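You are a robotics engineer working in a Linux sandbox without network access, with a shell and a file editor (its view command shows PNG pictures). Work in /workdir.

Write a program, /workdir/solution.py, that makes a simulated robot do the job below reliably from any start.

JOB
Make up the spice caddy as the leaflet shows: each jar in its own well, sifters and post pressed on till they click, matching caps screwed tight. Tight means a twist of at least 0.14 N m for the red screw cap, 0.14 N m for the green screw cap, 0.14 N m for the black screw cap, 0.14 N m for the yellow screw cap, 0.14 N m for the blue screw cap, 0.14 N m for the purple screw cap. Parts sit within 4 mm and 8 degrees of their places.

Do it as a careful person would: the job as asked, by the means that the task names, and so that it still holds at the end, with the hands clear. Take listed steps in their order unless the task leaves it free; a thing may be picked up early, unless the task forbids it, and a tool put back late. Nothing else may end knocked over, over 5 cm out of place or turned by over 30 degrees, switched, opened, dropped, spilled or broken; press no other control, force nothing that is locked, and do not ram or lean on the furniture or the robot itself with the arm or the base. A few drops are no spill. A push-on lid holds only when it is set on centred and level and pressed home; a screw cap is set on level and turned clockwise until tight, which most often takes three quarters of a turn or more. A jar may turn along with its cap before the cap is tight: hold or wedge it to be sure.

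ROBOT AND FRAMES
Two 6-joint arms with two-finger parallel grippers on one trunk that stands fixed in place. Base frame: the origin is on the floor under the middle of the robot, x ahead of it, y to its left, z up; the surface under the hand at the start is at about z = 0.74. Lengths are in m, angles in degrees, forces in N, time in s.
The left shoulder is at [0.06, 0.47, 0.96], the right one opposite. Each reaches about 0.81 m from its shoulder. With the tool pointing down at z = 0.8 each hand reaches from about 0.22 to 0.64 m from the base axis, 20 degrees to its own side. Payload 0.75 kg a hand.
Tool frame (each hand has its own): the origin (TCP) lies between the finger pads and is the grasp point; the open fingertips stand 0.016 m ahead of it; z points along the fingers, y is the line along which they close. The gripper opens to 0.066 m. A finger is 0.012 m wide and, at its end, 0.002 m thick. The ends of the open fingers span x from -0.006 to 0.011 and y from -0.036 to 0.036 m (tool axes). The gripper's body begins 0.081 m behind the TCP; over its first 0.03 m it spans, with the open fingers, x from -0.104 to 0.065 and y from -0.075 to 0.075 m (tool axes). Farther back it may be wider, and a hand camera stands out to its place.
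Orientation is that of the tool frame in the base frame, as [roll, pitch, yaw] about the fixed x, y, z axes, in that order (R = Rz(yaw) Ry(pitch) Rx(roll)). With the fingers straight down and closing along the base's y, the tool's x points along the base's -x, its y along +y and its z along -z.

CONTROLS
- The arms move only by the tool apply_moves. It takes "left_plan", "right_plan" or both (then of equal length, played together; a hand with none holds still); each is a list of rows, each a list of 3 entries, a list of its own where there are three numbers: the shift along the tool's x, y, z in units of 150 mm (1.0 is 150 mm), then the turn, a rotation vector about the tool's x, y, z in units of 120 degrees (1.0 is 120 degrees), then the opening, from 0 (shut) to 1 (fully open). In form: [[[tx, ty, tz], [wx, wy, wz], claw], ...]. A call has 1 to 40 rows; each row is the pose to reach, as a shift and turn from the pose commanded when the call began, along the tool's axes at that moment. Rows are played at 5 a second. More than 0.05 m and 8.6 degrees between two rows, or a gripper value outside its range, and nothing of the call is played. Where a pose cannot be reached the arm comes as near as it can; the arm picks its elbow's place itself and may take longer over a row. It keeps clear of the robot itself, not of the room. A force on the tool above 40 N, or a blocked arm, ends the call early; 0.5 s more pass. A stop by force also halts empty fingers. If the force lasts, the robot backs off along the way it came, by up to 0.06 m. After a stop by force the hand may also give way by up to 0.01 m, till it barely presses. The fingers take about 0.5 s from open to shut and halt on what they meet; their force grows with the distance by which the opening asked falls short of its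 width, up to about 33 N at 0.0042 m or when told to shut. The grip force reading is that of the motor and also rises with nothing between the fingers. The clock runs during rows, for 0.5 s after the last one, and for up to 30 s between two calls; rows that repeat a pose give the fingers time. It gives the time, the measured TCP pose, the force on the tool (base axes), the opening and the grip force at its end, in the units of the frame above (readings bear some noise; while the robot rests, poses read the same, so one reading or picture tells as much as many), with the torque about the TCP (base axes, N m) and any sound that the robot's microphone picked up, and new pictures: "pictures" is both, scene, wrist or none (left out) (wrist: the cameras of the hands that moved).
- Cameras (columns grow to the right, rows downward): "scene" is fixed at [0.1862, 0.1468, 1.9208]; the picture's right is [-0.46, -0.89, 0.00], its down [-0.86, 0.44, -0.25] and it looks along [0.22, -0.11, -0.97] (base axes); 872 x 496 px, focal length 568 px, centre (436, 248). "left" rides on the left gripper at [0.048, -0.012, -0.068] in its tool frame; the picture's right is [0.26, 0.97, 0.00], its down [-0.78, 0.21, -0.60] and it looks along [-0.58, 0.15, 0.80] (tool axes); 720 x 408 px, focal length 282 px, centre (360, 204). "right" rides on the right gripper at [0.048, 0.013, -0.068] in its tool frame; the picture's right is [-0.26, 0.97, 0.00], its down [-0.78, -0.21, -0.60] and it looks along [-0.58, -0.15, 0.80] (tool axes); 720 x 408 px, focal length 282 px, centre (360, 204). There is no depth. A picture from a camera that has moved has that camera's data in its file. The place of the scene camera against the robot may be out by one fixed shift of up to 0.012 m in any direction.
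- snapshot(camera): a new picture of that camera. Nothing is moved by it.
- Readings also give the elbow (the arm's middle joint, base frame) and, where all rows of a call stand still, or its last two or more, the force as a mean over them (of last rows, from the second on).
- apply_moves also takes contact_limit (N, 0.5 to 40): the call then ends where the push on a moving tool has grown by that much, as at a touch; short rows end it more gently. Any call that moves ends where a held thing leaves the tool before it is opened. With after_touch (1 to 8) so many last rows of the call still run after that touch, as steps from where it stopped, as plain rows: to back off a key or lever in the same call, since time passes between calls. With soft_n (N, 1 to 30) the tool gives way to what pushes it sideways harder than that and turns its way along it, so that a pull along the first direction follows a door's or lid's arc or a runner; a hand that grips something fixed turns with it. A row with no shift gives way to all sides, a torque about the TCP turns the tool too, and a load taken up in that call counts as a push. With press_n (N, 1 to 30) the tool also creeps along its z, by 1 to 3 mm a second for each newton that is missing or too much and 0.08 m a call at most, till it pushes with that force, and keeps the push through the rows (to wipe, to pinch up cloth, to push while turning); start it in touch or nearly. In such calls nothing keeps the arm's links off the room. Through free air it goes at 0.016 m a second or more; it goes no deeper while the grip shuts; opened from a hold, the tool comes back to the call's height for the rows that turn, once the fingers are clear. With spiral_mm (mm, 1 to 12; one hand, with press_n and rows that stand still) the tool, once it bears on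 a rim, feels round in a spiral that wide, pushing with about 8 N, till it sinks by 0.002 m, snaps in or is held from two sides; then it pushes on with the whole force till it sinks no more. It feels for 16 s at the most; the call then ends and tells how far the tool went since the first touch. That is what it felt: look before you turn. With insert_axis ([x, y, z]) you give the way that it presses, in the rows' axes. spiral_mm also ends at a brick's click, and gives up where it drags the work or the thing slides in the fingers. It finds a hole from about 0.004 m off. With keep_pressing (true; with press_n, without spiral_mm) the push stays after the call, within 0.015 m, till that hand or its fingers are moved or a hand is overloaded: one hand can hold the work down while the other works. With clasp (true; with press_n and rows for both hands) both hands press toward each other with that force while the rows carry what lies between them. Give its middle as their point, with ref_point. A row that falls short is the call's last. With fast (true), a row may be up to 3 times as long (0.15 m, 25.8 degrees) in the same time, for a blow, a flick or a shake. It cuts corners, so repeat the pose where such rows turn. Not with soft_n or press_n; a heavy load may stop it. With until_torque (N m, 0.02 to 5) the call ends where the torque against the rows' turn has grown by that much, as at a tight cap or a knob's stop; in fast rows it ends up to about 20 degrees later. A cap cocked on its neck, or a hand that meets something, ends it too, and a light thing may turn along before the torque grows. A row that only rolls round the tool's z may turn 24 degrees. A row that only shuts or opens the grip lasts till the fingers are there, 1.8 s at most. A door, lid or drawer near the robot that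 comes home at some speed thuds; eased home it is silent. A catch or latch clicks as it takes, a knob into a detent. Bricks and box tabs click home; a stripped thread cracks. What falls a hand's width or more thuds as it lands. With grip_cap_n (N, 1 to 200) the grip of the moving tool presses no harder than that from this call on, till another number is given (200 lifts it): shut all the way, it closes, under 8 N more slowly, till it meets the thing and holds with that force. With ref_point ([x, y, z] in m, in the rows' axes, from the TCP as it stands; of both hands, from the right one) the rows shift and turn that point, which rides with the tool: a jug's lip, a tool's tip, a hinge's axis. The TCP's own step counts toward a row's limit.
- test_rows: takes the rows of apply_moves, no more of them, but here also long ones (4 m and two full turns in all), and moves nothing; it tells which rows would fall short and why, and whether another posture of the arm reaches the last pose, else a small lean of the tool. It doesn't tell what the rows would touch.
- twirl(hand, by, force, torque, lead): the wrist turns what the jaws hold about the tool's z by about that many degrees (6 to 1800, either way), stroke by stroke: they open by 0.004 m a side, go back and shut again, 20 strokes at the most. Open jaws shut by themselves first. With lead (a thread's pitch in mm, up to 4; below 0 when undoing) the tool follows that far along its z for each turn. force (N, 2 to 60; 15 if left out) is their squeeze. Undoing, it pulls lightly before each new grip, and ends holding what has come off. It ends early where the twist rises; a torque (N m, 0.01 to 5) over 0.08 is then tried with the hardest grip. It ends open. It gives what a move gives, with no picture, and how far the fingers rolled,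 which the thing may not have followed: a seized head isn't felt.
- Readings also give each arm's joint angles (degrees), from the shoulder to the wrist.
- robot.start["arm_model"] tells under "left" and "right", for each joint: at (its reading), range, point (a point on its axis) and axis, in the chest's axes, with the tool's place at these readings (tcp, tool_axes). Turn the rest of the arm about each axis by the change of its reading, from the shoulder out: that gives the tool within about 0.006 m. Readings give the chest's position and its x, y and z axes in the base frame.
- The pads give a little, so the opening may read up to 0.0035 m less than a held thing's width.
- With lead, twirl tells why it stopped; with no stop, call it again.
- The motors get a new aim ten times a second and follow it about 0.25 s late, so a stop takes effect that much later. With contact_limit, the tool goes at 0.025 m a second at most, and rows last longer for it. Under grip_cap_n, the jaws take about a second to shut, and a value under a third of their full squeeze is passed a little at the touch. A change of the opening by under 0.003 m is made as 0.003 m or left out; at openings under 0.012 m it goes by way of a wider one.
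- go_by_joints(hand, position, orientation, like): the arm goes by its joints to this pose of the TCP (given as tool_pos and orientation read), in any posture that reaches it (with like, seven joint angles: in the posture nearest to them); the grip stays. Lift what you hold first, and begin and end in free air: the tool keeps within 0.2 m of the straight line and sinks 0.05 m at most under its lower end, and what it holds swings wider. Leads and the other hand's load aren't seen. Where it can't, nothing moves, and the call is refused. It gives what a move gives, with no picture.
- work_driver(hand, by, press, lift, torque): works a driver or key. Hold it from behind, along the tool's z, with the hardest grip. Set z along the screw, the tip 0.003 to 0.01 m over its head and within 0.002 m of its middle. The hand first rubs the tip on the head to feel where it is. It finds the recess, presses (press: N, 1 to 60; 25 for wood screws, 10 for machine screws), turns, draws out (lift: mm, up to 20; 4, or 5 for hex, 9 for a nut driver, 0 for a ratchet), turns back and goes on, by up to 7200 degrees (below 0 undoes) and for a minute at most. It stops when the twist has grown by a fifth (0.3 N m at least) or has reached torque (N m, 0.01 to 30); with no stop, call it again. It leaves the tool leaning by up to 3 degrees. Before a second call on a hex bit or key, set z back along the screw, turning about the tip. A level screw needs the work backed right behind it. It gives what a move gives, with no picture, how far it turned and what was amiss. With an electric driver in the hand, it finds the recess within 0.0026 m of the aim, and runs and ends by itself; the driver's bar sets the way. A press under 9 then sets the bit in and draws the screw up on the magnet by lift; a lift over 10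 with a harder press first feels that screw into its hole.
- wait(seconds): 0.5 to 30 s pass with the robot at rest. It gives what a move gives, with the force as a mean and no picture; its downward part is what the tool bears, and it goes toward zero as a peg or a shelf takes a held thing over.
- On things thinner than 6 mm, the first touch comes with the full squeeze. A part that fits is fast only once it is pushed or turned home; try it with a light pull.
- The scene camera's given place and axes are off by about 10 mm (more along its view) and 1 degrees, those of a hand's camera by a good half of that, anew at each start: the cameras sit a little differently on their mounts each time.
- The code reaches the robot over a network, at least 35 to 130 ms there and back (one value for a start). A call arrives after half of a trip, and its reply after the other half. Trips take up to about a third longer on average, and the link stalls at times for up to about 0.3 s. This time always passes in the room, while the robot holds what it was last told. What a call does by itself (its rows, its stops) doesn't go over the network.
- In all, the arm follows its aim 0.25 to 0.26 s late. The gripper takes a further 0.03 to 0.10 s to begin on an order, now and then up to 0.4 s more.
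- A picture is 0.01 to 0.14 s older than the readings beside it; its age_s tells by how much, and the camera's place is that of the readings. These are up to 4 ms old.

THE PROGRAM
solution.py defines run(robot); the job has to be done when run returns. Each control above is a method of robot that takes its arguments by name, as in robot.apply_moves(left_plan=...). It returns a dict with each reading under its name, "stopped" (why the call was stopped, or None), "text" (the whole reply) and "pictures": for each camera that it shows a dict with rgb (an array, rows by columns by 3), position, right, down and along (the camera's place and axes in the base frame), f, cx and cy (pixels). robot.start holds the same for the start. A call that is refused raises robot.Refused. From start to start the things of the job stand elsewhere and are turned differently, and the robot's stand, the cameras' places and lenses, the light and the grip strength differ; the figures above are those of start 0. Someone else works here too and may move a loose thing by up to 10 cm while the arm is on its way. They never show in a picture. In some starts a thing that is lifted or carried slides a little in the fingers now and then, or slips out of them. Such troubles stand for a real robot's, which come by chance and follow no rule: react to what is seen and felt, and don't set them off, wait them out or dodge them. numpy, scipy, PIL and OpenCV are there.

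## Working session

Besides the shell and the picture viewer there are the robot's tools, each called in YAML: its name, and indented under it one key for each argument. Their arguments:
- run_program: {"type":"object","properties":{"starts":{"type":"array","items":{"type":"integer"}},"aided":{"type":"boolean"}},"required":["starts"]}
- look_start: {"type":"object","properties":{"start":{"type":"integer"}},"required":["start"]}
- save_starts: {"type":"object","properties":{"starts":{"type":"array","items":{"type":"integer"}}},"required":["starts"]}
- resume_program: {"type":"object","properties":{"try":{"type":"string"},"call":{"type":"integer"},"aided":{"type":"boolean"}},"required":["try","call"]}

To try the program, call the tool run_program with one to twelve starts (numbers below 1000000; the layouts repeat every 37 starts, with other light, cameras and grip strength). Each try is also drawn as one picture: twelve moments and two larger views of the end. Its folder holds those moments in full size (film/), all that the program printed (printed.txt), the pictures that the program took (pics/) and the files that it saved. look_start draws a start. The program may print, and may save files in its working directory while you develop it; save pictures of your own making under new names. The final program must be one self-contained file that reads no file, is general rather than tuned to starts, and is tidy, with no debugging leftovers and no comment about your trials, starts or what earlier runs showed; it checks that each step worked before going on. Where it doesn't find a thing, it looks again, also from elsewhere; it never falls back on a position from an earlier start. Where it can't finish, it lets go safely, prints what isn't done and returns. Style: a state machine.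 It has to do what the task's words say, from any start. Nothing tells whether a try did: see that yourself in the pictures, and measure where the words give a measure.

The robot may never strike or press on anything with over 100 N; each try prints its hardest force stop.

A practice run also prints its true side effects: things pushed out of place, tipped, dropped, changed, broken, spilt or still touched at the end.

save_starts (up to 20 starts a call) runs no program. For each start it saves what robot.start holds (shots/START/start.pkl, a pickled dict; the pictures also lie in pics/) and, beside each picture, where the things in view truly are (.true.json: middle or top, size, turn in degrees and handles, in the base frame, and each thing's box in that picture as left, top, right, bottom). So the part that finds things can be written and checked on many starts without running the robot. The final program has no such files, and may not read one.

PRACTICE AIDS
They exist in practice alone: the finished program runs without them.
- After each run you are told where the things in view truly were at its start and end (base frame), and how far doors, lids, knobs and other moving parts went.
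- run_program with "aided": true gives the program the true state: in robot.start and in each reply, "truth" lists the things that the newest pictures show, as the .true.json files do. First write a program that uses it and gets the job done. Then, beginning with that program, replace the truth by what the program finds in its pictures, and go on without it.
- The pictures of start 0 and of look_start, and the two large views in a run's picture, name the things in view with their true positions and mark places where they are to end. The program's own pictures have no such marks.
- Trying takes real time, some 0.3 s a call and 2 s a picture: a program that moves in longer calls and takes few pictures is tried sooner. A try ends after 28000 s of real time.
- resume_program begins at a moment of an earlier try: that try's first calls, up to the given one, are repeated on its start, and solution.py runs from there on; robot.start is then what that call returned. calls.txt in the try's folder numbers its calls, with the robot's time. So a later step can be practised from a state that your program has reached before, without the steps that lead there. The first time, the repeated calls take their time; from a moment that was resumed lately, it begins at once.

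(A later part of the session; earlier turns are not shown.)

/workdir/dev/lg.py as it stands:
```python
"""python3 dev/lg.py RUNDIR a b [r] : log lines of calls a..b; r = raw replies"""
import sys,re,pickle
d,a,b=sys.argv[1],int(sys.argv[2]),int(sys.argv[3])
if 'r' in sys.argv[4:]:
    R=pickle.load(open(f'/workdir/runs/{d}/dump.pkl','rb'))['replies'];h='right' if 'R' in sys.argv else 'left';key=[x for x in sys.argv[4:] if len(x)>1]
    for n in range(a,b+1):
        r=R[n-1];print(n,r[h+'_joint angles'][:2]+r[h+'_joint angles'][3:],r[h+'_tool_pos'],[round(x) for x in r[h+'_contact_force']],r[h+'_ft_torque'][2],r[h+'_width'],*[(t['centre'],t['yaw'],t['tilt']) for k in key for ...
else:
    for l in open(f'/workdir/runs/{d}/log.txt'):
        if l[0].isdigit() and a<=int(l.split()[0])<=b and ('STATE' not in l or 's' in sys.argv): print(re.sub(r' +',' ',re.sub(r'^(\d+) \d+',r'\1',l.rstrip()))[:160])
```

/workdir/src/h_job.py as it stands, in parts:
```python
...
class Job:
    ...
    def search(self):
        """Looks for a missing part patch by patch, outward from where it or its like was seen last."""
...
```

```bash
cd /workdir && cat src/a_head.py; cat dev/lint.py; awk 'length>120 && !/#D$/ {print FILENAME":"FNR": "length}' src/*.py; cat dev/tail.py
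```

```text
"""Makes up the spice caddy: six jars, six sifters, six caps and the post, in the leaflet's order.

The hand cameras find every part by its print or outline and calibrate the arms on the way.
The left hand does all the fitting, straight from above; the caddy is slid within its reach
first, and parts that it cannot take as they lie are stood up or passed over the table.
"""
import itertools
from functools import lru_cache
from operator import attrgetter, itemgetter

import cv2
import numpy as np
from numpy.linalg import inv, norm

cv2.setNumThreads(1)
rad, deg, by_cost, by_support = np.radians, np.degrees, itemgetter(0), attrgetter("support")

TABLE = 0.74
TABLE_WIDTH = 1.204
PAD, PAD_HALF = 0.01, np.array([0.165, 0.115])
LEAFLET_HALF, LEAFLET_LEAN = (0.15, 0.21), rad(34)
SPICES = ("ONION", "SALT", "MUSTARD", "PEPPER", "THYME", "PAPRIKA")
WELLS = {spice: np.array([0.08 - 0.08 * (i % 3), 0.046 if i < 3 else -0.046, 0.0])
         for i, spice in enumerate(SPICES)}
CADDY_HALF = np.array([0.125, 0.095])
CADDY_TOP, WELL_FLOOR, PIN_TOP = 0.0368, 0.010, 0.058
JAR_HALF, JAR_BODY, JAR_TOP = 0.0218, 0.083, 0.104
SIFTER_RADIUS, SIFTER_TOP = 0.019, 0.012
CAP_RADIUS, CAP_TOP = 0.0228, 0.026
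POST_PROFILE = ((0, .0162), (.023, .0162), (.034, .0092), (.11, .0081), (.115, .011), (.12, .0145),
                (.125, .0163), (.136, .016), (.141, .013), (.1435, .007), (.1445, .002))
POST_TOP = POST_PROFILE[-1][0]
UP = np.array([0.0, 0.0, 1.0])


# ---------------------------------------------------------------- geometry

def turn(axis, angle):
    """Rotation matrices about a coordinate axis (0, 1 or 2), for one angle or an array."""
    i, j = (axis + 1) % 3, (axis + 2) % 3
    out = np.zeros(np.shape(angle) + (3, 3))
    out[..., axis, axis] = 1
    out[..., i, i] = out[..., j, j] = np.cos(angle)
    out[..., j, i] = np.sin(angle)
    out[..., i, j] = -out[..., j, i]
    return out


def frame(rotation=np.eye(3), origin=(0, 0, 0)):
    shape = np.broadcast_shapes(np.shape(rotation)[:-2], np.shape(origin)[:-1])
    out = np.zeros(shape + (4, 4))
    out[..., :3, :3], out[..., :3, 3], out[..., 3, 3] = rotation, origin, 1
    return out


def shift(x=0.0, y=0.0, z=0.0):
    return frame(origin=(x, y, z))


def carry(pose, points):
    """Points given in a frame (or in each of several), in the frame's parent."""
    points = np.asarray(points, float)
    if points.ndim == 1:
        return pose[..., :3, :3] @ points + pose[..., :3, 3]
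    return points @ np.swapaxes(pose[..., :3, :3], -1, -2) + pose[..., None, :3, 3]


def unit(v):
    return v / (norm(v, axis=-1, keepdims=True) + 1e-12)


def from_rotvec(v):
    return cv2.Rodrigues(np.array(v, float))[0]


def to_rotvec(rotation):
    skew = (rotation - rotation.T)[[2, 0, 1], [1, 2, 0]] / 2
    return unit(skew) * np.arctan2(norm(skew), (np.trace(rotation) - 1) / 2)


def from_twist(v):
    return frame(from_rotvec(v[:3]), v[3:6])


def to_twist(pose):
    return np.r_[to_rotvec(pose[:3, :3]), pose[:3, 3]]


def swing(a, b):
    """The least rotation that takes the direction a to the direction b."""
    axis = np.cross(a, b)
    return from_rotvec(unit(axis) * np.arctan2(norm(axis), np.dot(a, b)))


def tilt_of(pose):
    return deg(np.arccos(np.clip(pose[..., 2, 2], -1, 1)))


def yaw_of(pose):
    return np.arctan2(pose[..., 1, 0], pose[..., 0, 0])


def levelled(pose):
    """The pose turned so that its most nearly vertical axis is vertical."""
    k = np.argmax(abs(pose[2, :3]))
    return frame(swing(pose[:3, k], UP * np.sign(pose[2, k])) @ pose[:3, :3], pose[:3, 3])


def on_table(pose):
    return frame(turn(2, yaw_of(pose)), np.r_[pose[:2, 3], TABLE])


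def grid(*axes):
    return np.stack(np.meshgrid(*axes, indexing="ij"), -1).reshape(-1, len(axes))


# ---------------------------------------------------------------- kinematics

SHOULDERS = {"left": np.array([0.06, 0.47, 0.96]), "right": np.array([0.06, -0.47, 0.96])}
UPPER_ARM, FOREARM, HAND = np.array([0.05955, 0.0, 0.3]), 0.3, 0.199744
FLANGE = np.array([[0.0, 0, 1], [0, 1, 0], [-1, 0, 0]])
JOINT_LOW, JOINT_HIGH = rad([-170, -95, 26, -165, 14, -166]), rad([170, 70, 160, 165, 119, 166])


def pointing(yaw, lean=0.0, roll=0.0):
    """The tool pointing down, leant outward along the heading yaw and rolled about its z."""
    return turn(2, yaw) @ turn(1, np.pi - lean) @ turn(2, roll)


def elbow_of(side, q):
    return SHOULDERS[side] + turn(2, q[..., 0]) @ turn(1, q[..., 1]) @ UPPER_ARM


def forward(side, q):
    fore = turn(2, q[..., 0]) @ turn(1, q[..., 1] + q[..., 2] - np.pi / 2)
    tool = fore @ turn(0, q[..., 3]) @ turn(1, q[..., 4]) @ turn(0, q[..., 5]) @ FLANGE
    return frame(tool, elbow_of(side, q) + fore[..., 0] * FOREARM + tool[..., 2] * HAND)


def inverse(side, pose):
    """Joint angles for tool poses; out of reach the arm comes out straight, past its limits."""
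    wrist = pose[..., :3, 3] - pose[..., :3, 2] * HAND - SHOULDERS[side]
    span, upper = norm(wrist, axis=-1), norm(UPPER_ARM)
    waist, rise = np.arctan2(wrist[..., 1], wrist[..., 0]), np.arcsin(wrist[..., 2] / span)
    near = np.arccos(np.clip((upper ** 2 + span ** 2 - FOREARM ** 2) / (2 * upper * span), -1, 1))
    far = np.arccos(np.clip((FOREARM ** 2 + span ** 2 - upper ** 2) / (2 * FOREARM * span), -1, 1))
    lift = np.pi / 2 - rise - near - np.arctan2(UPPER_ARM[0], UPPER_ARM[2])
    rest = turn(1, rise - far) @ turn(2, -waist) @ pose[..., :3, :3] @ FLANGE.T
    return np.stack([waist, lift, far - rise + np.pi / 2 - lift,
                     np.arctan2(rest[..., 1, 0], -rest[..., 2, 0]),
                     np.arccos(np.clip(rest[..., 0, 0], -1, 1)),
                     np.arctan2(rest[..., 0, 1], rest[..., 0, 2])], -1)


def joint_room(q):
    """How far the joints are from the nearest limit."""
    return np.minimum(q - JOINT_LOW, JOINT_HIGH - q).min(-1)


import ast,builtins,re,sys
src=open('/workdir/solution.py').read();g={'__name__':'x'};code=compile(src,'solution.py','exec');exec(code,g)
import dis
def walk(c):
    for i in dis.get_instructions(c):
        if i.opname=='LOAD_GLOBAL' and i.argval not in g and not hasattr(builtins,i.argval): print('undefined',i.argval,c.co_name)
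    for k in c.co_consts:
        if hasattr(k,'co_code'): walk(k)
walk(code)
names={n.name for n in ast.walk(ast.parse(src)) if isinstance(n,(ast.FunctionDef,ast.ClassDef))}|{k for k in g if k.isupper()}
print('unused',[n for n in names if len(re.findall(r'\b'+n+r'\b',src))<2 and not n.startswith('__')])
print('long lines',sum(len(l)>120 for l in src.splitlines()))
src/c_fit.py:290: 130
src/d_find.py:48: 124
src/d_find.py:216: 125
src/f_plan.py:10: 125
src/f_plan.py:106: 125
src/f_plan.py:122: 122
src/f_plan.py:249: 124
src/f_plan.py:401: 122
src/f_plan.py:451: 125
src/g_scout.py:42: 124
src/g_scout.py:84: 128
src/g_scout.py:124: 123
src/h_job.py:91: 123
src/h_job.py:111: 143


# ======== development harness (not part of the final program)
import pickle as _pk, time as _tm, traceback as _tb, resource as _rs
np.set_printoptions(suppress=True, linewidth=220)
_S = dict(n=0, t=0, truth={}, log=None, cases=[], replies=[], room=None)
_COL = dict(zip(SPICES, 'purple blue yellow black green red'.split()))


def _true(kind, name, pose):
    key = {'caddy': 'spice caddy', 'jar': f'square {name.lower()} jar', 'sifter': 'sifter', 'post': 'post'}.get(kind) or _COL[name] + ' screw cap'
    c = carry(pose, UP * .029) if kind == 'caddy' else centre_of(kind, pose)
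    ts = [t for t in _S['truth'] if key in t['name']]
    if not ts: return ''
    t = min(ts, key=lambda t: norm(t['centre'] - c))
    return ' err%s tt%d' % (((c - t['centre']) * 1e3).round().astype(int), t['tilt'])


def _fmt(a):
    if isinstance(a, Fit):
        return 'p%.1f/%.1f o%.2f/%d w%d %s t%.1f' % (a.prints, a.prints_due, a.outline, a.edges_due, a.witnesses, centre_of(a.kind, a.pose).round(4), tilt_of(a.pose)) + _true(a.kind, a.name, a.pose) + ' #%d' % getattr(a, 'case', -1)
    if isinstance(a, Room):
        return '\n' + '\n'.join(f'      {p} {p.centre.round(3)} t{tilt_of(p.pose):.0f}' + _true(p.kind, p.name, p.pose) for p in a.things() if p.kind != 'leaflet')
    return str(a)


def D(*a):
    if a[0] == 'TROUBLE': _S['tr'] = _S.get('tr', 0) + 1
    print(_S['n'], '%.0f' % _S['t'], *map(_fmt, a), file=_S['log'], flush=True)


_vinit = View.__init__
def _vi(s, arm, picture):
    _vinit(s, arm, picture); s.n = _S['n']
View.__init__ = _vi
_bf = best_fit
def best_fit(views, part, priors, reach, spread, axes=None):
    f = _bf(views, part, priors, reach, spread, axes); f.case = len(_S['cases'])
    _S['cases'].append(dict(kind=part.kind, name=part.name, priors=np.array(priors), reach=reach, spread=spread, axes=axes, pose=f.pose,
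                            views=[(v.n, v.arm.side, v.read, v.width, v.arm.errors, v.arm.given_mount, v.lens, cv2.imencode('.png', v.free)[1]) for v in views]))
    return f
_jinit = Job.__init__
def _ji(s, robot):
    _jinit(s, robot); _S['job'] = s
Job.__init__ = _ji


class _Rb:
    def __init__(s, r): s.r, s.start, s.Refused = r, r.start, r.Refused
    def apply_moves(s, **k):
        if _tm.time() - _T0 > LIMIT or _S['n'] > STOP or _S.get('tr', 0) > 20: raise TimeoutError('dev limit')
        r = s.r.apply_moves(**k); _S['n'] += 1; _S['t'] = r['time']
        if r.get('truth'): _S['truth'] = r['truth']
        _S['replies'].append({a: b for a, b in r.items() if a not in ('pictures', 'text')})
        if r.get('heard') or r['stopped']: D('   !!', r.get('heard'), r['stopped'])
        return r


def _dump():
    j = _S['job']; r = j.room
    _pk.dump(dict(cases=_S['cases'], replies=_S['replies'], rooms=_S.setdefault('rooms', [])), open('dump.pkl', 'wb'))


_choose = Job.choose
def choose(s):
    r = s.room
    _S.setdefault('rooms', []).append(dict(n=_S['n'], mapped=s.mapped, parts=[dict(vars(p)) for p in (r.caddy, r.leaflet, *r.loose)], edges=(r.front, r.wall), pads=[p.pose for p in r.pads], at_work=[a.side for a in s.scout.at_work],
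                                           arms=[{k: v for k, v in vars(a).items() if k in ('errors', 'given_mount', 'aim', 'bias', 'read', 'claw')} for a in s.arms]))
    _dump()
    return _choose(s)
Job.choose = choose
_run = run
RESUME = None
_T0, LIMIT, STOP = _tm.time(), 5400, 3000


def _restore(s):
    d = [x for x in _pk.load(open(f'/workdir/runs/{RESUME[0]}/dump.pkl', 'rb'))['rooms'] if x['n'] == RESUME[1]][0]; r = s.room
    for p, v in zip((r.caddy, r.leaflet, *r.loose), d['parts']): vars(p).update(v)
    for a, v in zip(s.arms, d['arms']): vars(a).update(v)
    (r.front, r.wall), r.pads, s.mapped = d['edges'], [Part('pad', pose=p) for p in d['pads']], d['mapped']
    s.scout.at_work = {a for a in s.arms if a.side in d['at_work']}; _S['n'] = RESUME[1]


def run(robot):
    _S['log'] = open('log.txt', 'w'); t0 = _tm.time(); rb = _Rb(robot)
    if RESUME:
        rb.start = dict(rb.start, pictures=_pk.load(open('/workdir/shots/0/start.pkl', 'rb'))['pictures'])
        def _jr(s, robot): _ji(s, robot); _restore(s)
        Job.__init__ = _jr
    try: _run(rb)
    except Exception:
        D(_tb.format_exc()); print(_tb.format_exc()[-100:])
    finally:
        D('END real %.0f cpu %.0f rss %.0f' % (_tm.time() - t0, _tm.process_time(), _rs.getrusage(0).ru_maxrss / 1e3)); _dump()
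```

```bash
cd /workdir && sed -n 46,50p src/d_find.py; sed -n 213,218p src/d_find.py; cat dev/ed.py; python3 dev/lg.py 022_start136 300 375 | cut -c1-200 | tail -50
```

```text
def sifter_guesses(view):
    """(score, pixel, pose) for each dark spot that eight others surround evenly, at whatever slant."""
    dark = cv2.morphologyEx(np.log(cv2.GaussianBlur(view.grey, (3, 3), 0.5) + 0.004), cv2.MORPH_BLACKHAT, np.ones((13, 13)))
    cores = np.uint8(dark > np.maximum(0.35, 0.5 * cv2.dilate(dark, np.ones((5, 5)))))
    _, _, stats, spots = cv2.connectedComponentsWithStats(cores, connectivity=4)
        return patch(image, 0, 0, 0.022, 0.022) - patch(image, 0, 0, 0.08, 0.08)

    lying = [frame(turn(1, np.pi / 2), UP * 0.02) @ shift(z=along - POST_TOP / 2) for along in (-0.014, 0, 0.014)]
    for height, yaws, shape, guesses in ((0.022, range(0, 180, 5), dumbbell, lying), (0.133, [0], knob, [shift(z=PAD / 2)])):
        colours = table_map(views, height, others, edges)
        redness = colours[..., 0] - colours[..., 1]
import glob
def sub(f,a,b,n=1):
    f=f if '/' in f else glob.glob(f'/workdir/src/{f}_*.py')[0]
    s=open(f).read();assert s.count(a)>=1 and (n==0 or s.count(a)==n),(f,a,s.count(a));open(f,'w').write(s.replace(a,b))
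def cut(f,a,b,new):
    f=f if '/' in f else glob.glob(f'/workdir/src/{f}_*.py')[0]
    s=open(f).read();i=s.index(a);j=s.index(b,i+1) if b else len(s);open(f,'w').write(s[:i]+new+s[j:])
300 creep 6.3/3.2 1.9/2.0 1.9/2.1 1.9/2.0 1.9/2.0 1.9/1.9 1.9/1.8 1.8/1.7 1.7/1.7 [-6. 7. 16.]
302 creep 24.5/1.5 24.5/1.3 [-5. 7. 27.]
304 creep [-5. 6. -4.]
314 creep 1.1/2.4 1.1/2.3 1.1/2.3 1.1/2.4 0.9/2.3 0.8/2.3 0.8/2.2 0.8/2.2 0.8/2.1 0.8/2.1 [-1. -2. 2.]
316 creep 23.5/1.9 23.3/1.4 [-12. 10. 22.]
329 creep -4.5/5.9 -3.6/4.1 -1.7/2.9 -1.4/3.1 -1.3/3.9 -1.3/4.0 -0.9/2.9 -1.0/2.6 -2.4/1.7 -2.3/1.6 -2.2/1.4 [-7. 8. -1.]
341 creep 3.1/1.7 1.7/2.6 1.6/2.5 1.6/2.5 1.6/2.3 1.7/2.4 1.6/2.3 1.6/2.2 1.6/2.2 1.6/2.2 1.6/2.2 1.6/2.5 [-5. 2. 14.]
343 creep 24.3/2.4 24.2/2.5 [-8. 6. 22.]
346 TROUBLE onion jar the onion jar does not go in
357 creep 8.2/4.1 6.0/1.7 2.9/2.1 2.4/1.8 2.4/2.0 2.4/2.0 [ 1. -0. 12.]
362 update onion jar p0.0/0.0 o0.29/19 w0 [0.4655 0.3419 0.8026] t0.3 err[5 0 1] tt0 #22 moved [-6.4 3.4 0.6]
366 update onion jar p1.8/2.0 o0.63/95 w2 [0.4664 0.3427 0.8019] t0.3 err[5 1 0] tt0 #23 moved [-5.6 4.2 -0.1]
366 plans onion jar [(0.1, 'left', 0, True)]
370 update onion jar p1.8/2.0 o0.72/70 w2 [0.4667 0.3429 0.8013] t0.5 err[ 6 1 -1] tt0 #24 moved [ 0.8 -0.2 -0.6]
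```

```bash
cd /workdir && python3 dev/lg.py 022_start136 140 300 | cut -c1-170 | tail -60; python3 dev/lg.py 022_start136 990 1030 | cut -c1-200 | tail -14
```

```text
143 update salt jar p1.0/1.0 o0.89/40 w1 [ 0.2909 -0.0994 0.7614] t90.7 err[ 6 0 -1] tt90 #13 moved [-0.3 -0.1 0.3]
143 berth [0.396 0.125]
143 plans caddy [(0.1, 'left', 0, True)]
147 update caddy p7.4/7.5 o0.00/0 w2 [0.5201 0.046 0.7585] t0.1 err[6 1 0] tt0 #14 moved [ 0.3 -0.3 0.1]
153 creep 31.3/0.9 16.3/1.9 7.7/0.8 3.9/0.4 0.9/0.4 [ 1. -1. 2.]
154 grip 0.0346
164 update caddy p7.0/7.0 o0.00/0 w2 [0.3998 0.1245 0.7584] t0.1 err[6 1 0] tt0 #15 moved [ 6.8 -0.9 0. ]
164 plans onion jar [(0.1, 'left', 0, True)]
168 update onion jar p1.7/2.0 o0.72/71 w2 [0.4112 0.3578 0.8024] t2.0 err[5 1 0] tt0 #16 moved [ 0.5 0.4 -0.8]
175 creep 41.6/0.6 21.4/1.6 11.4/0.2 4.6/0.3 1.6/1.0 -0.1/0.3 [0. 1. 1.]
176 grip 0.043
178 hold onion jar p0.0/0.0 o0.70/15 w1 [0.4084 0.3579 0.8089] t9.4 err[ 7 -1 3] tt1 #19 slid [ 0. -7.5 -0.2 4.9 -0.6 19.4] 0.043
182 update caddy p4.5/4.5 o0.00/0 w2 [0.3999 0.1245 0.7587] t0.3 err[6 0 0] tt0 #20 moved [ 0.2 -0.1 0.2]
190 creep 13.3/3.4 11.2/2.8 9.3/1.7 8.5/2.1 0.3/1.9 0.6/1.0 [-4. 5. -1.]
201 creep 5.7/3.1 4.0/2.7 3.3/2.5 3.3/2.3 3.3/2.1 3.2/1.4 2.3/1.4 2.3/2.0 2.2/2.0 2.0/1.9 1.8/2.0 [-4. 6. 9.]
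203 creep 24.5/1.9 24.5/2.0 [-3. 6. 19.]
206 creep 1.8/0.3 [-2. 1. -2.]
210 creep 2.4/0.9 2.4/0.8 2.4/0.7 2.4/0.6 [-4. 5. 11.]
212 creep 25.3/0.4 25.2/1.5 [-1. 2. 21.]
217 creep 2.3/1.4 2.1/0.6 -2.4/1.1 [-7. 7. 6.]
224 creep 2.4/2.0 2.4/1.9 2.4/2.1 2.6/2.0 2.4/1.6 2.2/1.5 2.1/1.4 [-2. 1. 19.]
226 creep 24.8/1.4 24.3/1.3 [-8. 8. 28.]
240 creep -6.6/5.9 -6.5/6.1 -6.5/5.7 -6.5/5.8 -6.5/5.8 -6.5/5.8 -6.4/5.4 -6.6/5.0 -6.6/4.7 -6.3/3.8 -5.3/2.0 -5.1/0.4 [ 2. 3. -2.]
250 creep 1.7/2.0 1.7/2.0 1.7/2.0 1.7/2.0 1.8/2.0 1.8/2.0 1.8/1.8 1.8/1.7 1.6/1.6 0.9/0.5 [ 7. -4. 14.]
252 creep 23.1/0.6 23.1/0.6 [-1. 6. 22.]
270 creep -2.3/10.2 -2.6/9.8 -2.7/6.9 -2.6/7.0 -2.7/7.1 -2.7/7.1 -2.7/7.0 -2.7/7.1 -2.7/7.1 -2.7/7.1 -2.7/7.0 -2.6/6.9 -2.6/6.7 -2.4/6.2 -2.3/5.9 -2.2/5.8 [-9. 
273 creep 4.8/5.5 4.8/5.5 4.4/5.4 [-1. -6. 13.]
291 creep -0.2/7.8 -0.3/6.4 0.0/5.5 0.0/5.4 -0.5/4.3 -0.5/4.0 -0.3/5.1 -0.1/5.1 -0.3/5.2 -0.2/5.2 -0.2/5.2 -0.4/3.6 -0.4/3.6 -0.5/3.6 -0.5/3.6 -0.5/3.6 [ 5. -5.
300 creep 6.3/3.2 1.9/2.0 1.9/2.1 1.9/2.0 1.9/2.0 1.9/1.9 1.9/1.8 1.8/1.7 1.7/1.7 [-6. 7. 16.]
998 creep 14.9/3.1 7.8/0.6 2.4/1.6 1.7/0.3 0.0/0.9 [-4. 10. 2.]
999 grip 0.0368
1001 hold paprika sifter p1.0/1.0 o0.84/26 w1 [ 0.2925 -0.0794 0.7673] t0.6 err[ 5 1 -1] tt1 #148 slid [ 0.4 0.3 0. -0. 0.1 -0. ] 0.0368
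1005 update paprika jar p0.0/0.0 o0.52/82 w1 [0.3622 0.2075 0.8011] t1.0 err[ 4 0 -1] tt0 #150 moved [-1.2 -1.1 -0.4]
1007 update paprika jar p0.0/1.0 o0.56/85 w2 [0.3629 0.2057 0.7997] t1.5 err[ 5 -1 -2] tt0 #152 moved [ 0.8 -2.8 -1.3]
1009 update paprika jar p0.0/2.0 o0.56/85 w2 [0.3629 0.2057 0.7997] t1.5 err[ 5 -1 -2] tt0 #154 moved [ 0.8 -2.8 -1.3]
1013 update caddy p6.0/6.0 o0.00/0 w2 [0.3983 0.1234 0.7584] t0.2 err[5 0 0] tt0 #155 moved [0.2 0.1 0.1]
1017 update paprika jar p0.0/1.0 o0.50/19 w0 [0.3626 0.2085 0.8037] t0.8 err[5 1 2] tt0 #157 moved [0.5 1.4 2.3]
1019 update paprika jar p0.0/2.0 o0.50/19 w0 [0.3626 0.2085 0.8037] t0.8 err[5 1 2] tt0 #159 moved [0.5 1.4 2.3]
1021 update paprika jar p0.0/3.0 o0.50/19 w0 [0.3626 0.2085 0.8037] t0.8 err[5 1 2] tt0 #161 moved [0.5 1.4 2.3]
1021 TROUBLE paprika sifter the paprika jar is not where it was
1024 hold paprika sifter p1.0/1.0 o0.81/26 w1 [0.4329 0.258 0.9155] t2.4 err[5 2 1] tt2 #162 slid [-0.1 -0.1 -0.2 0.1 -0. 0. ] 0.0368
1028 update paprika jar p0.0/1.0 o0.48/16 w0 [0.3619 0.2069 0.8035] t0.8 err[4 0 1] tt0 #165 moved [-0.2 -0.4 2. ]
1030 update paprika jar p0.0/1.0 o0.61/49 w1 [0.3625 0.209 0.8012] t2.1 err[ 4 2 -1] tt0 #167 moved [ 0.3 3.4 -0.2]
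```

```bash
cd /workdir && grep -h "hold .* jar" runs/02[012]_*/log.txt | awk '{split($6,a,"[p/]"); split($7,b,"[o/]"); k=(a[2]>0?"print":"noprint") " " (b[3]<20?"<20":">=20"); c[k]++} END{for(k in c) print k,c[k]}'; grep "hold .* jar p0.0" runs/02[012]_*/log.txt | awk '{split($7,b,"[o/]"); if (b[3]<24) print}' | cut -c1-190
```

```text
noprint <20 9
print >=20 453
print <20 24
runs/021_start124/log.txt:217 462  hold paprika jar p0.0/0.0 o0.70/15 w1 [0.3889 0.2214 0.7962] t9.8 err[ 6 -3  2] tt2 #9 slid [-0.  -8.2 -0.7  5.2 -1.1 20.8] 0.0429
runs/021_start127/log.txt:159 346  hold paprika jar p0.0/0.0 o0.74/14 w1 [0.3211 0.2197 0.7945] t5.5 err[4 4 1] tt1 #3 slid [ 0.2 -5.4  0.1  4.5 -0.5 20.9] 0.0429
runs/021_start147/log.txt:145 274  hold pepper jar p0.0/1.0 o0.00/0 w0 [0.5294 0.2609 0.8043] t60.0 err[-2  3 -2] tt60 #13 slid [-0.  0. -0. -0.  0.  0.] 0.0439
runs/021_start147/log.txt:148 277  hold pepper jar p0.0/1.0 o0.00/0 w0 [0.5296 0.2607 0.83  ] t59.9 err[-1  3 -2] tt60 #16 slid [ 0.  0. -0. -0.  0.  0.] 0.0439
runs/021_start147/log.txt:151 281  hold pepper jar p0.0/1.0 o0.00/0 w0 [0.5298 0.2601 0.854 ] t59.8 err[-2  3 -2] tt60 #19 slid [-0. -0.  0.  0.  0.  0.] 0.0439
runs/022_start132/log.txt:253 417  hold mustard jar p0.0/1.0 o0.00/0 w0 [0.4982 0.5072 0.8228] t1.8 err[-3  4 20] tt2 #34 slid [ 0. -0.  0.  0.  0. -0.] 0.0433
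runs/022_start132/log.txt:256 422  hold mustard jar p0.0/1.0 o0.00/0 w0 [0.4977 0.5005 0.8472] t0.8 err[-2  5 20] tt0 #37 slid [ 0. -0.  0.  0.  0.  0.] 0.0429
runs/022_start132/log.txt:259 427  hold mustard jar p0.0/1.0 o0.00/0 w0 [0.4956 0.4933 0.8715] t2.2 err[-2  5 20] tt2 #40 slid [-0. -0. -0. -0.  0. -0.] 0.0429
runs/022_start136/log.txt:178 361  hold onion jar p0.0/0.0 o0.70/15 w1 [0.4084 0.3579 0.8089] t9.4 err[ 7 -1  3] tt1 #19 slid [ 0.  -7.5 -0.2  4.9 -0.6 19.4] 0.043
```

```bash
cd /workdir && cat dev/r20.py; grep -h "hold " runs/02[012]_*/log.txt | python3 -c "
import sys,re
for l in sys.stdin:
    m=re.search(r'slid \[(.*?)\]',l);v=[float(x) for x in m.group(1).split()]
    if abs(v[5])>6 or abs(v[1])>6 or abs(v[3])>6: print(l[:175].rstrip())
" | head -50
```

```text
"""python3 dev/r20.py RUNDIR:CASE ... : redo check_hold from the first recorded case of a hold"""
exec(open('/workdir/dev/cs.py').read())
def D(*a): print(*['p%.1f/%.1f o%.2f/%d w%d'%(x.prints,x.prints_due,x.outline,x.edges_due,x.witnesses) if isinstance(x,Fit) else x for x in a])
for a in sys.argv[1:]:
    d,i=a.split(':');R=Run(d);c=R.cases[int(i)];v=R.views(c)[-1];arm=v.arm;arm.view=lambda:v;arm.held=Part(c['kind'],c['name']);arm.in_hand=inv(v.tool)@c['priors'][0];t=time.time()
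    try: Scout(None,[]).check_hold(arm);print('   ',R.truth(c,v.tool@arm.in_hand),tilt_of(v.tool@arm.in_hand).round(1),'%.1fs'%(time.time()-t))
    except Trouble as e: print(e)
1236 1835  hold thyme cap p0.0/0.0 o0.76/37 w1 [0.3547 0.1337 0.8685] t11.5 err[ 1  6 -2] tt8 #212 slid [ 9.4 10.5 10.  -1.3  0.2  2.2] 0.0444
464 666  hold mustard jar p1.0/1.0 o0.72/41 w1 [0.4935 0.2579 0.837 ] t6.0 err[ 2 -2 -1] tt5 #38 slid [ 0.1  5.9  1.  -0.9 -0.2  7.4] 0.043
988 1461  hold thyme sifter p1.0/1.0 o0.79/28 w1 [0.287  0.0193 0.7645] t0.8 err[ 1 -2  1] tt1 #120 slid [-0.  -0.2  0.1  0.1 -0.   7.7] 0.0366
871 1220  hold pepper sifter p1.0/1.0 o0.68/28 w1 [0.3491 0.0508 0.8645] t0.9 err[ 1 -1  1] tt1 #155 slid [-0.5  0.6 -0.1  1.3 -0.   7.6] 0.0362
217 462  hold paprika jar p0.0/0.0 o0.70/15 w1 [0.3889 0.2214 0.7962] t9.8 err[ 6 -3  2] tt2 #9 slid [-0.  -8.2 -0.7  5.2 -1.1 20.8] 0.0429
652 925  hold pepper sifter p1.0/1.0 o0.86/30 w1 [0.3878 0.0893 0.8656] t1.2 err[-7  0  0] tt1 #115 slid [-0.3  0.6  0.   3.2 -0.1  7.7] 0.0361
1049 1473  hold mustard cap p0.0/0.0 o0.44/32 w1 [0.4483 0.2163 0.8974] t25.2 err[-10   1   9] tt2 #188 slid [-0.1 25.2 -0.6 -2.9 -1.4 -8.9] 0.0445
1052 1477  hold mustard cap p0.0/0.0 o0.44/31 w1 [0.4505 0.2175 0.9261] t24.5 err[-4  0  7] tt2 #191 slid [ 5.3 24.5 14.9 -6.6  0.5 -4.9] 0.0445
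159 346  hold paprika jar p0.0/0.0 o0.74/14 w1 [0.3211 0.2197 0.7945] t5.5 err[4 4 1] tt1 #3 slid [ 0.2 -5.4  0.1  4.5 -0.5 20.9] 0.0429
251 467  hold onion jar p1.0/1.0 o0.80/42 w1 [0.4148 0.0204 0.8348] t7.7 err[5 5 0] tt7 #29 slid [ 0.   7.1 -0.4 -1.4 -0.1  4.9] 0.0429
220 375  hold mustard jar p0.6/1.0 o0.17/40 w1 [0.5155 0.45   0.8202] t11.6 err[ 10 -10  -5] tt0 #28 slid [-0.  11.9  0.8  0.1 -0.1  4.8] 0.0429
223 380  hold mustard jar p0.6/1.0 o0.19/40 w1 [0.5142 0.4444 0.8479] t12.4 err[ 10 -10  -5] tt2 #31 slid [ 0.1 12.   0.7  0.2 -0.1  4.8] 0.0429
226 385  hold mustard jar p0.6/1.0 o0.22/40 w1 [0.5126 0.4387 0.876 ] t12.6 err[ 11 -10  -5] tt4 #34 slid [-0.5 11.3  0.3 -0.   0.   5. ] 0.0429
1635 2197  hold post p0.0/0.0 o0.50/100 w1 [0.4117 0.1422 0.8823] t0.6 #288 slid [-0.6 -0.9  1.1  3.6 -1.8 -8.2] 0.0272
178 361  hold onion jar p0.0/0.0 o0.70/15 w1 [0.4084 0.3579 0.8089] t9.4 err[ 7 -1  3] tt1 #19 slid [ 0.  -7.5 -0.2  4.9 -0.6 19.4] 0.043
337 566  hold mustard jar p1.0/1.0 o0.72/41 w1 [0.4506 0.2182 0.8374] t6.4 err[-2 -2 -1] tt6 #63 slid [-0.1  6.6  1.3 -2.2 -0.2  8.7] 0.0428
381 620  hold thyme jar p1.0/1.0 o0.82/41 w1 [0.3565 0.1336 0.8378] t8.9 err[-1 -1  0] tt8 #75 slid [-0.6  9.3  0.7 -1.3 -0.2  8.3] 0.0428
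```

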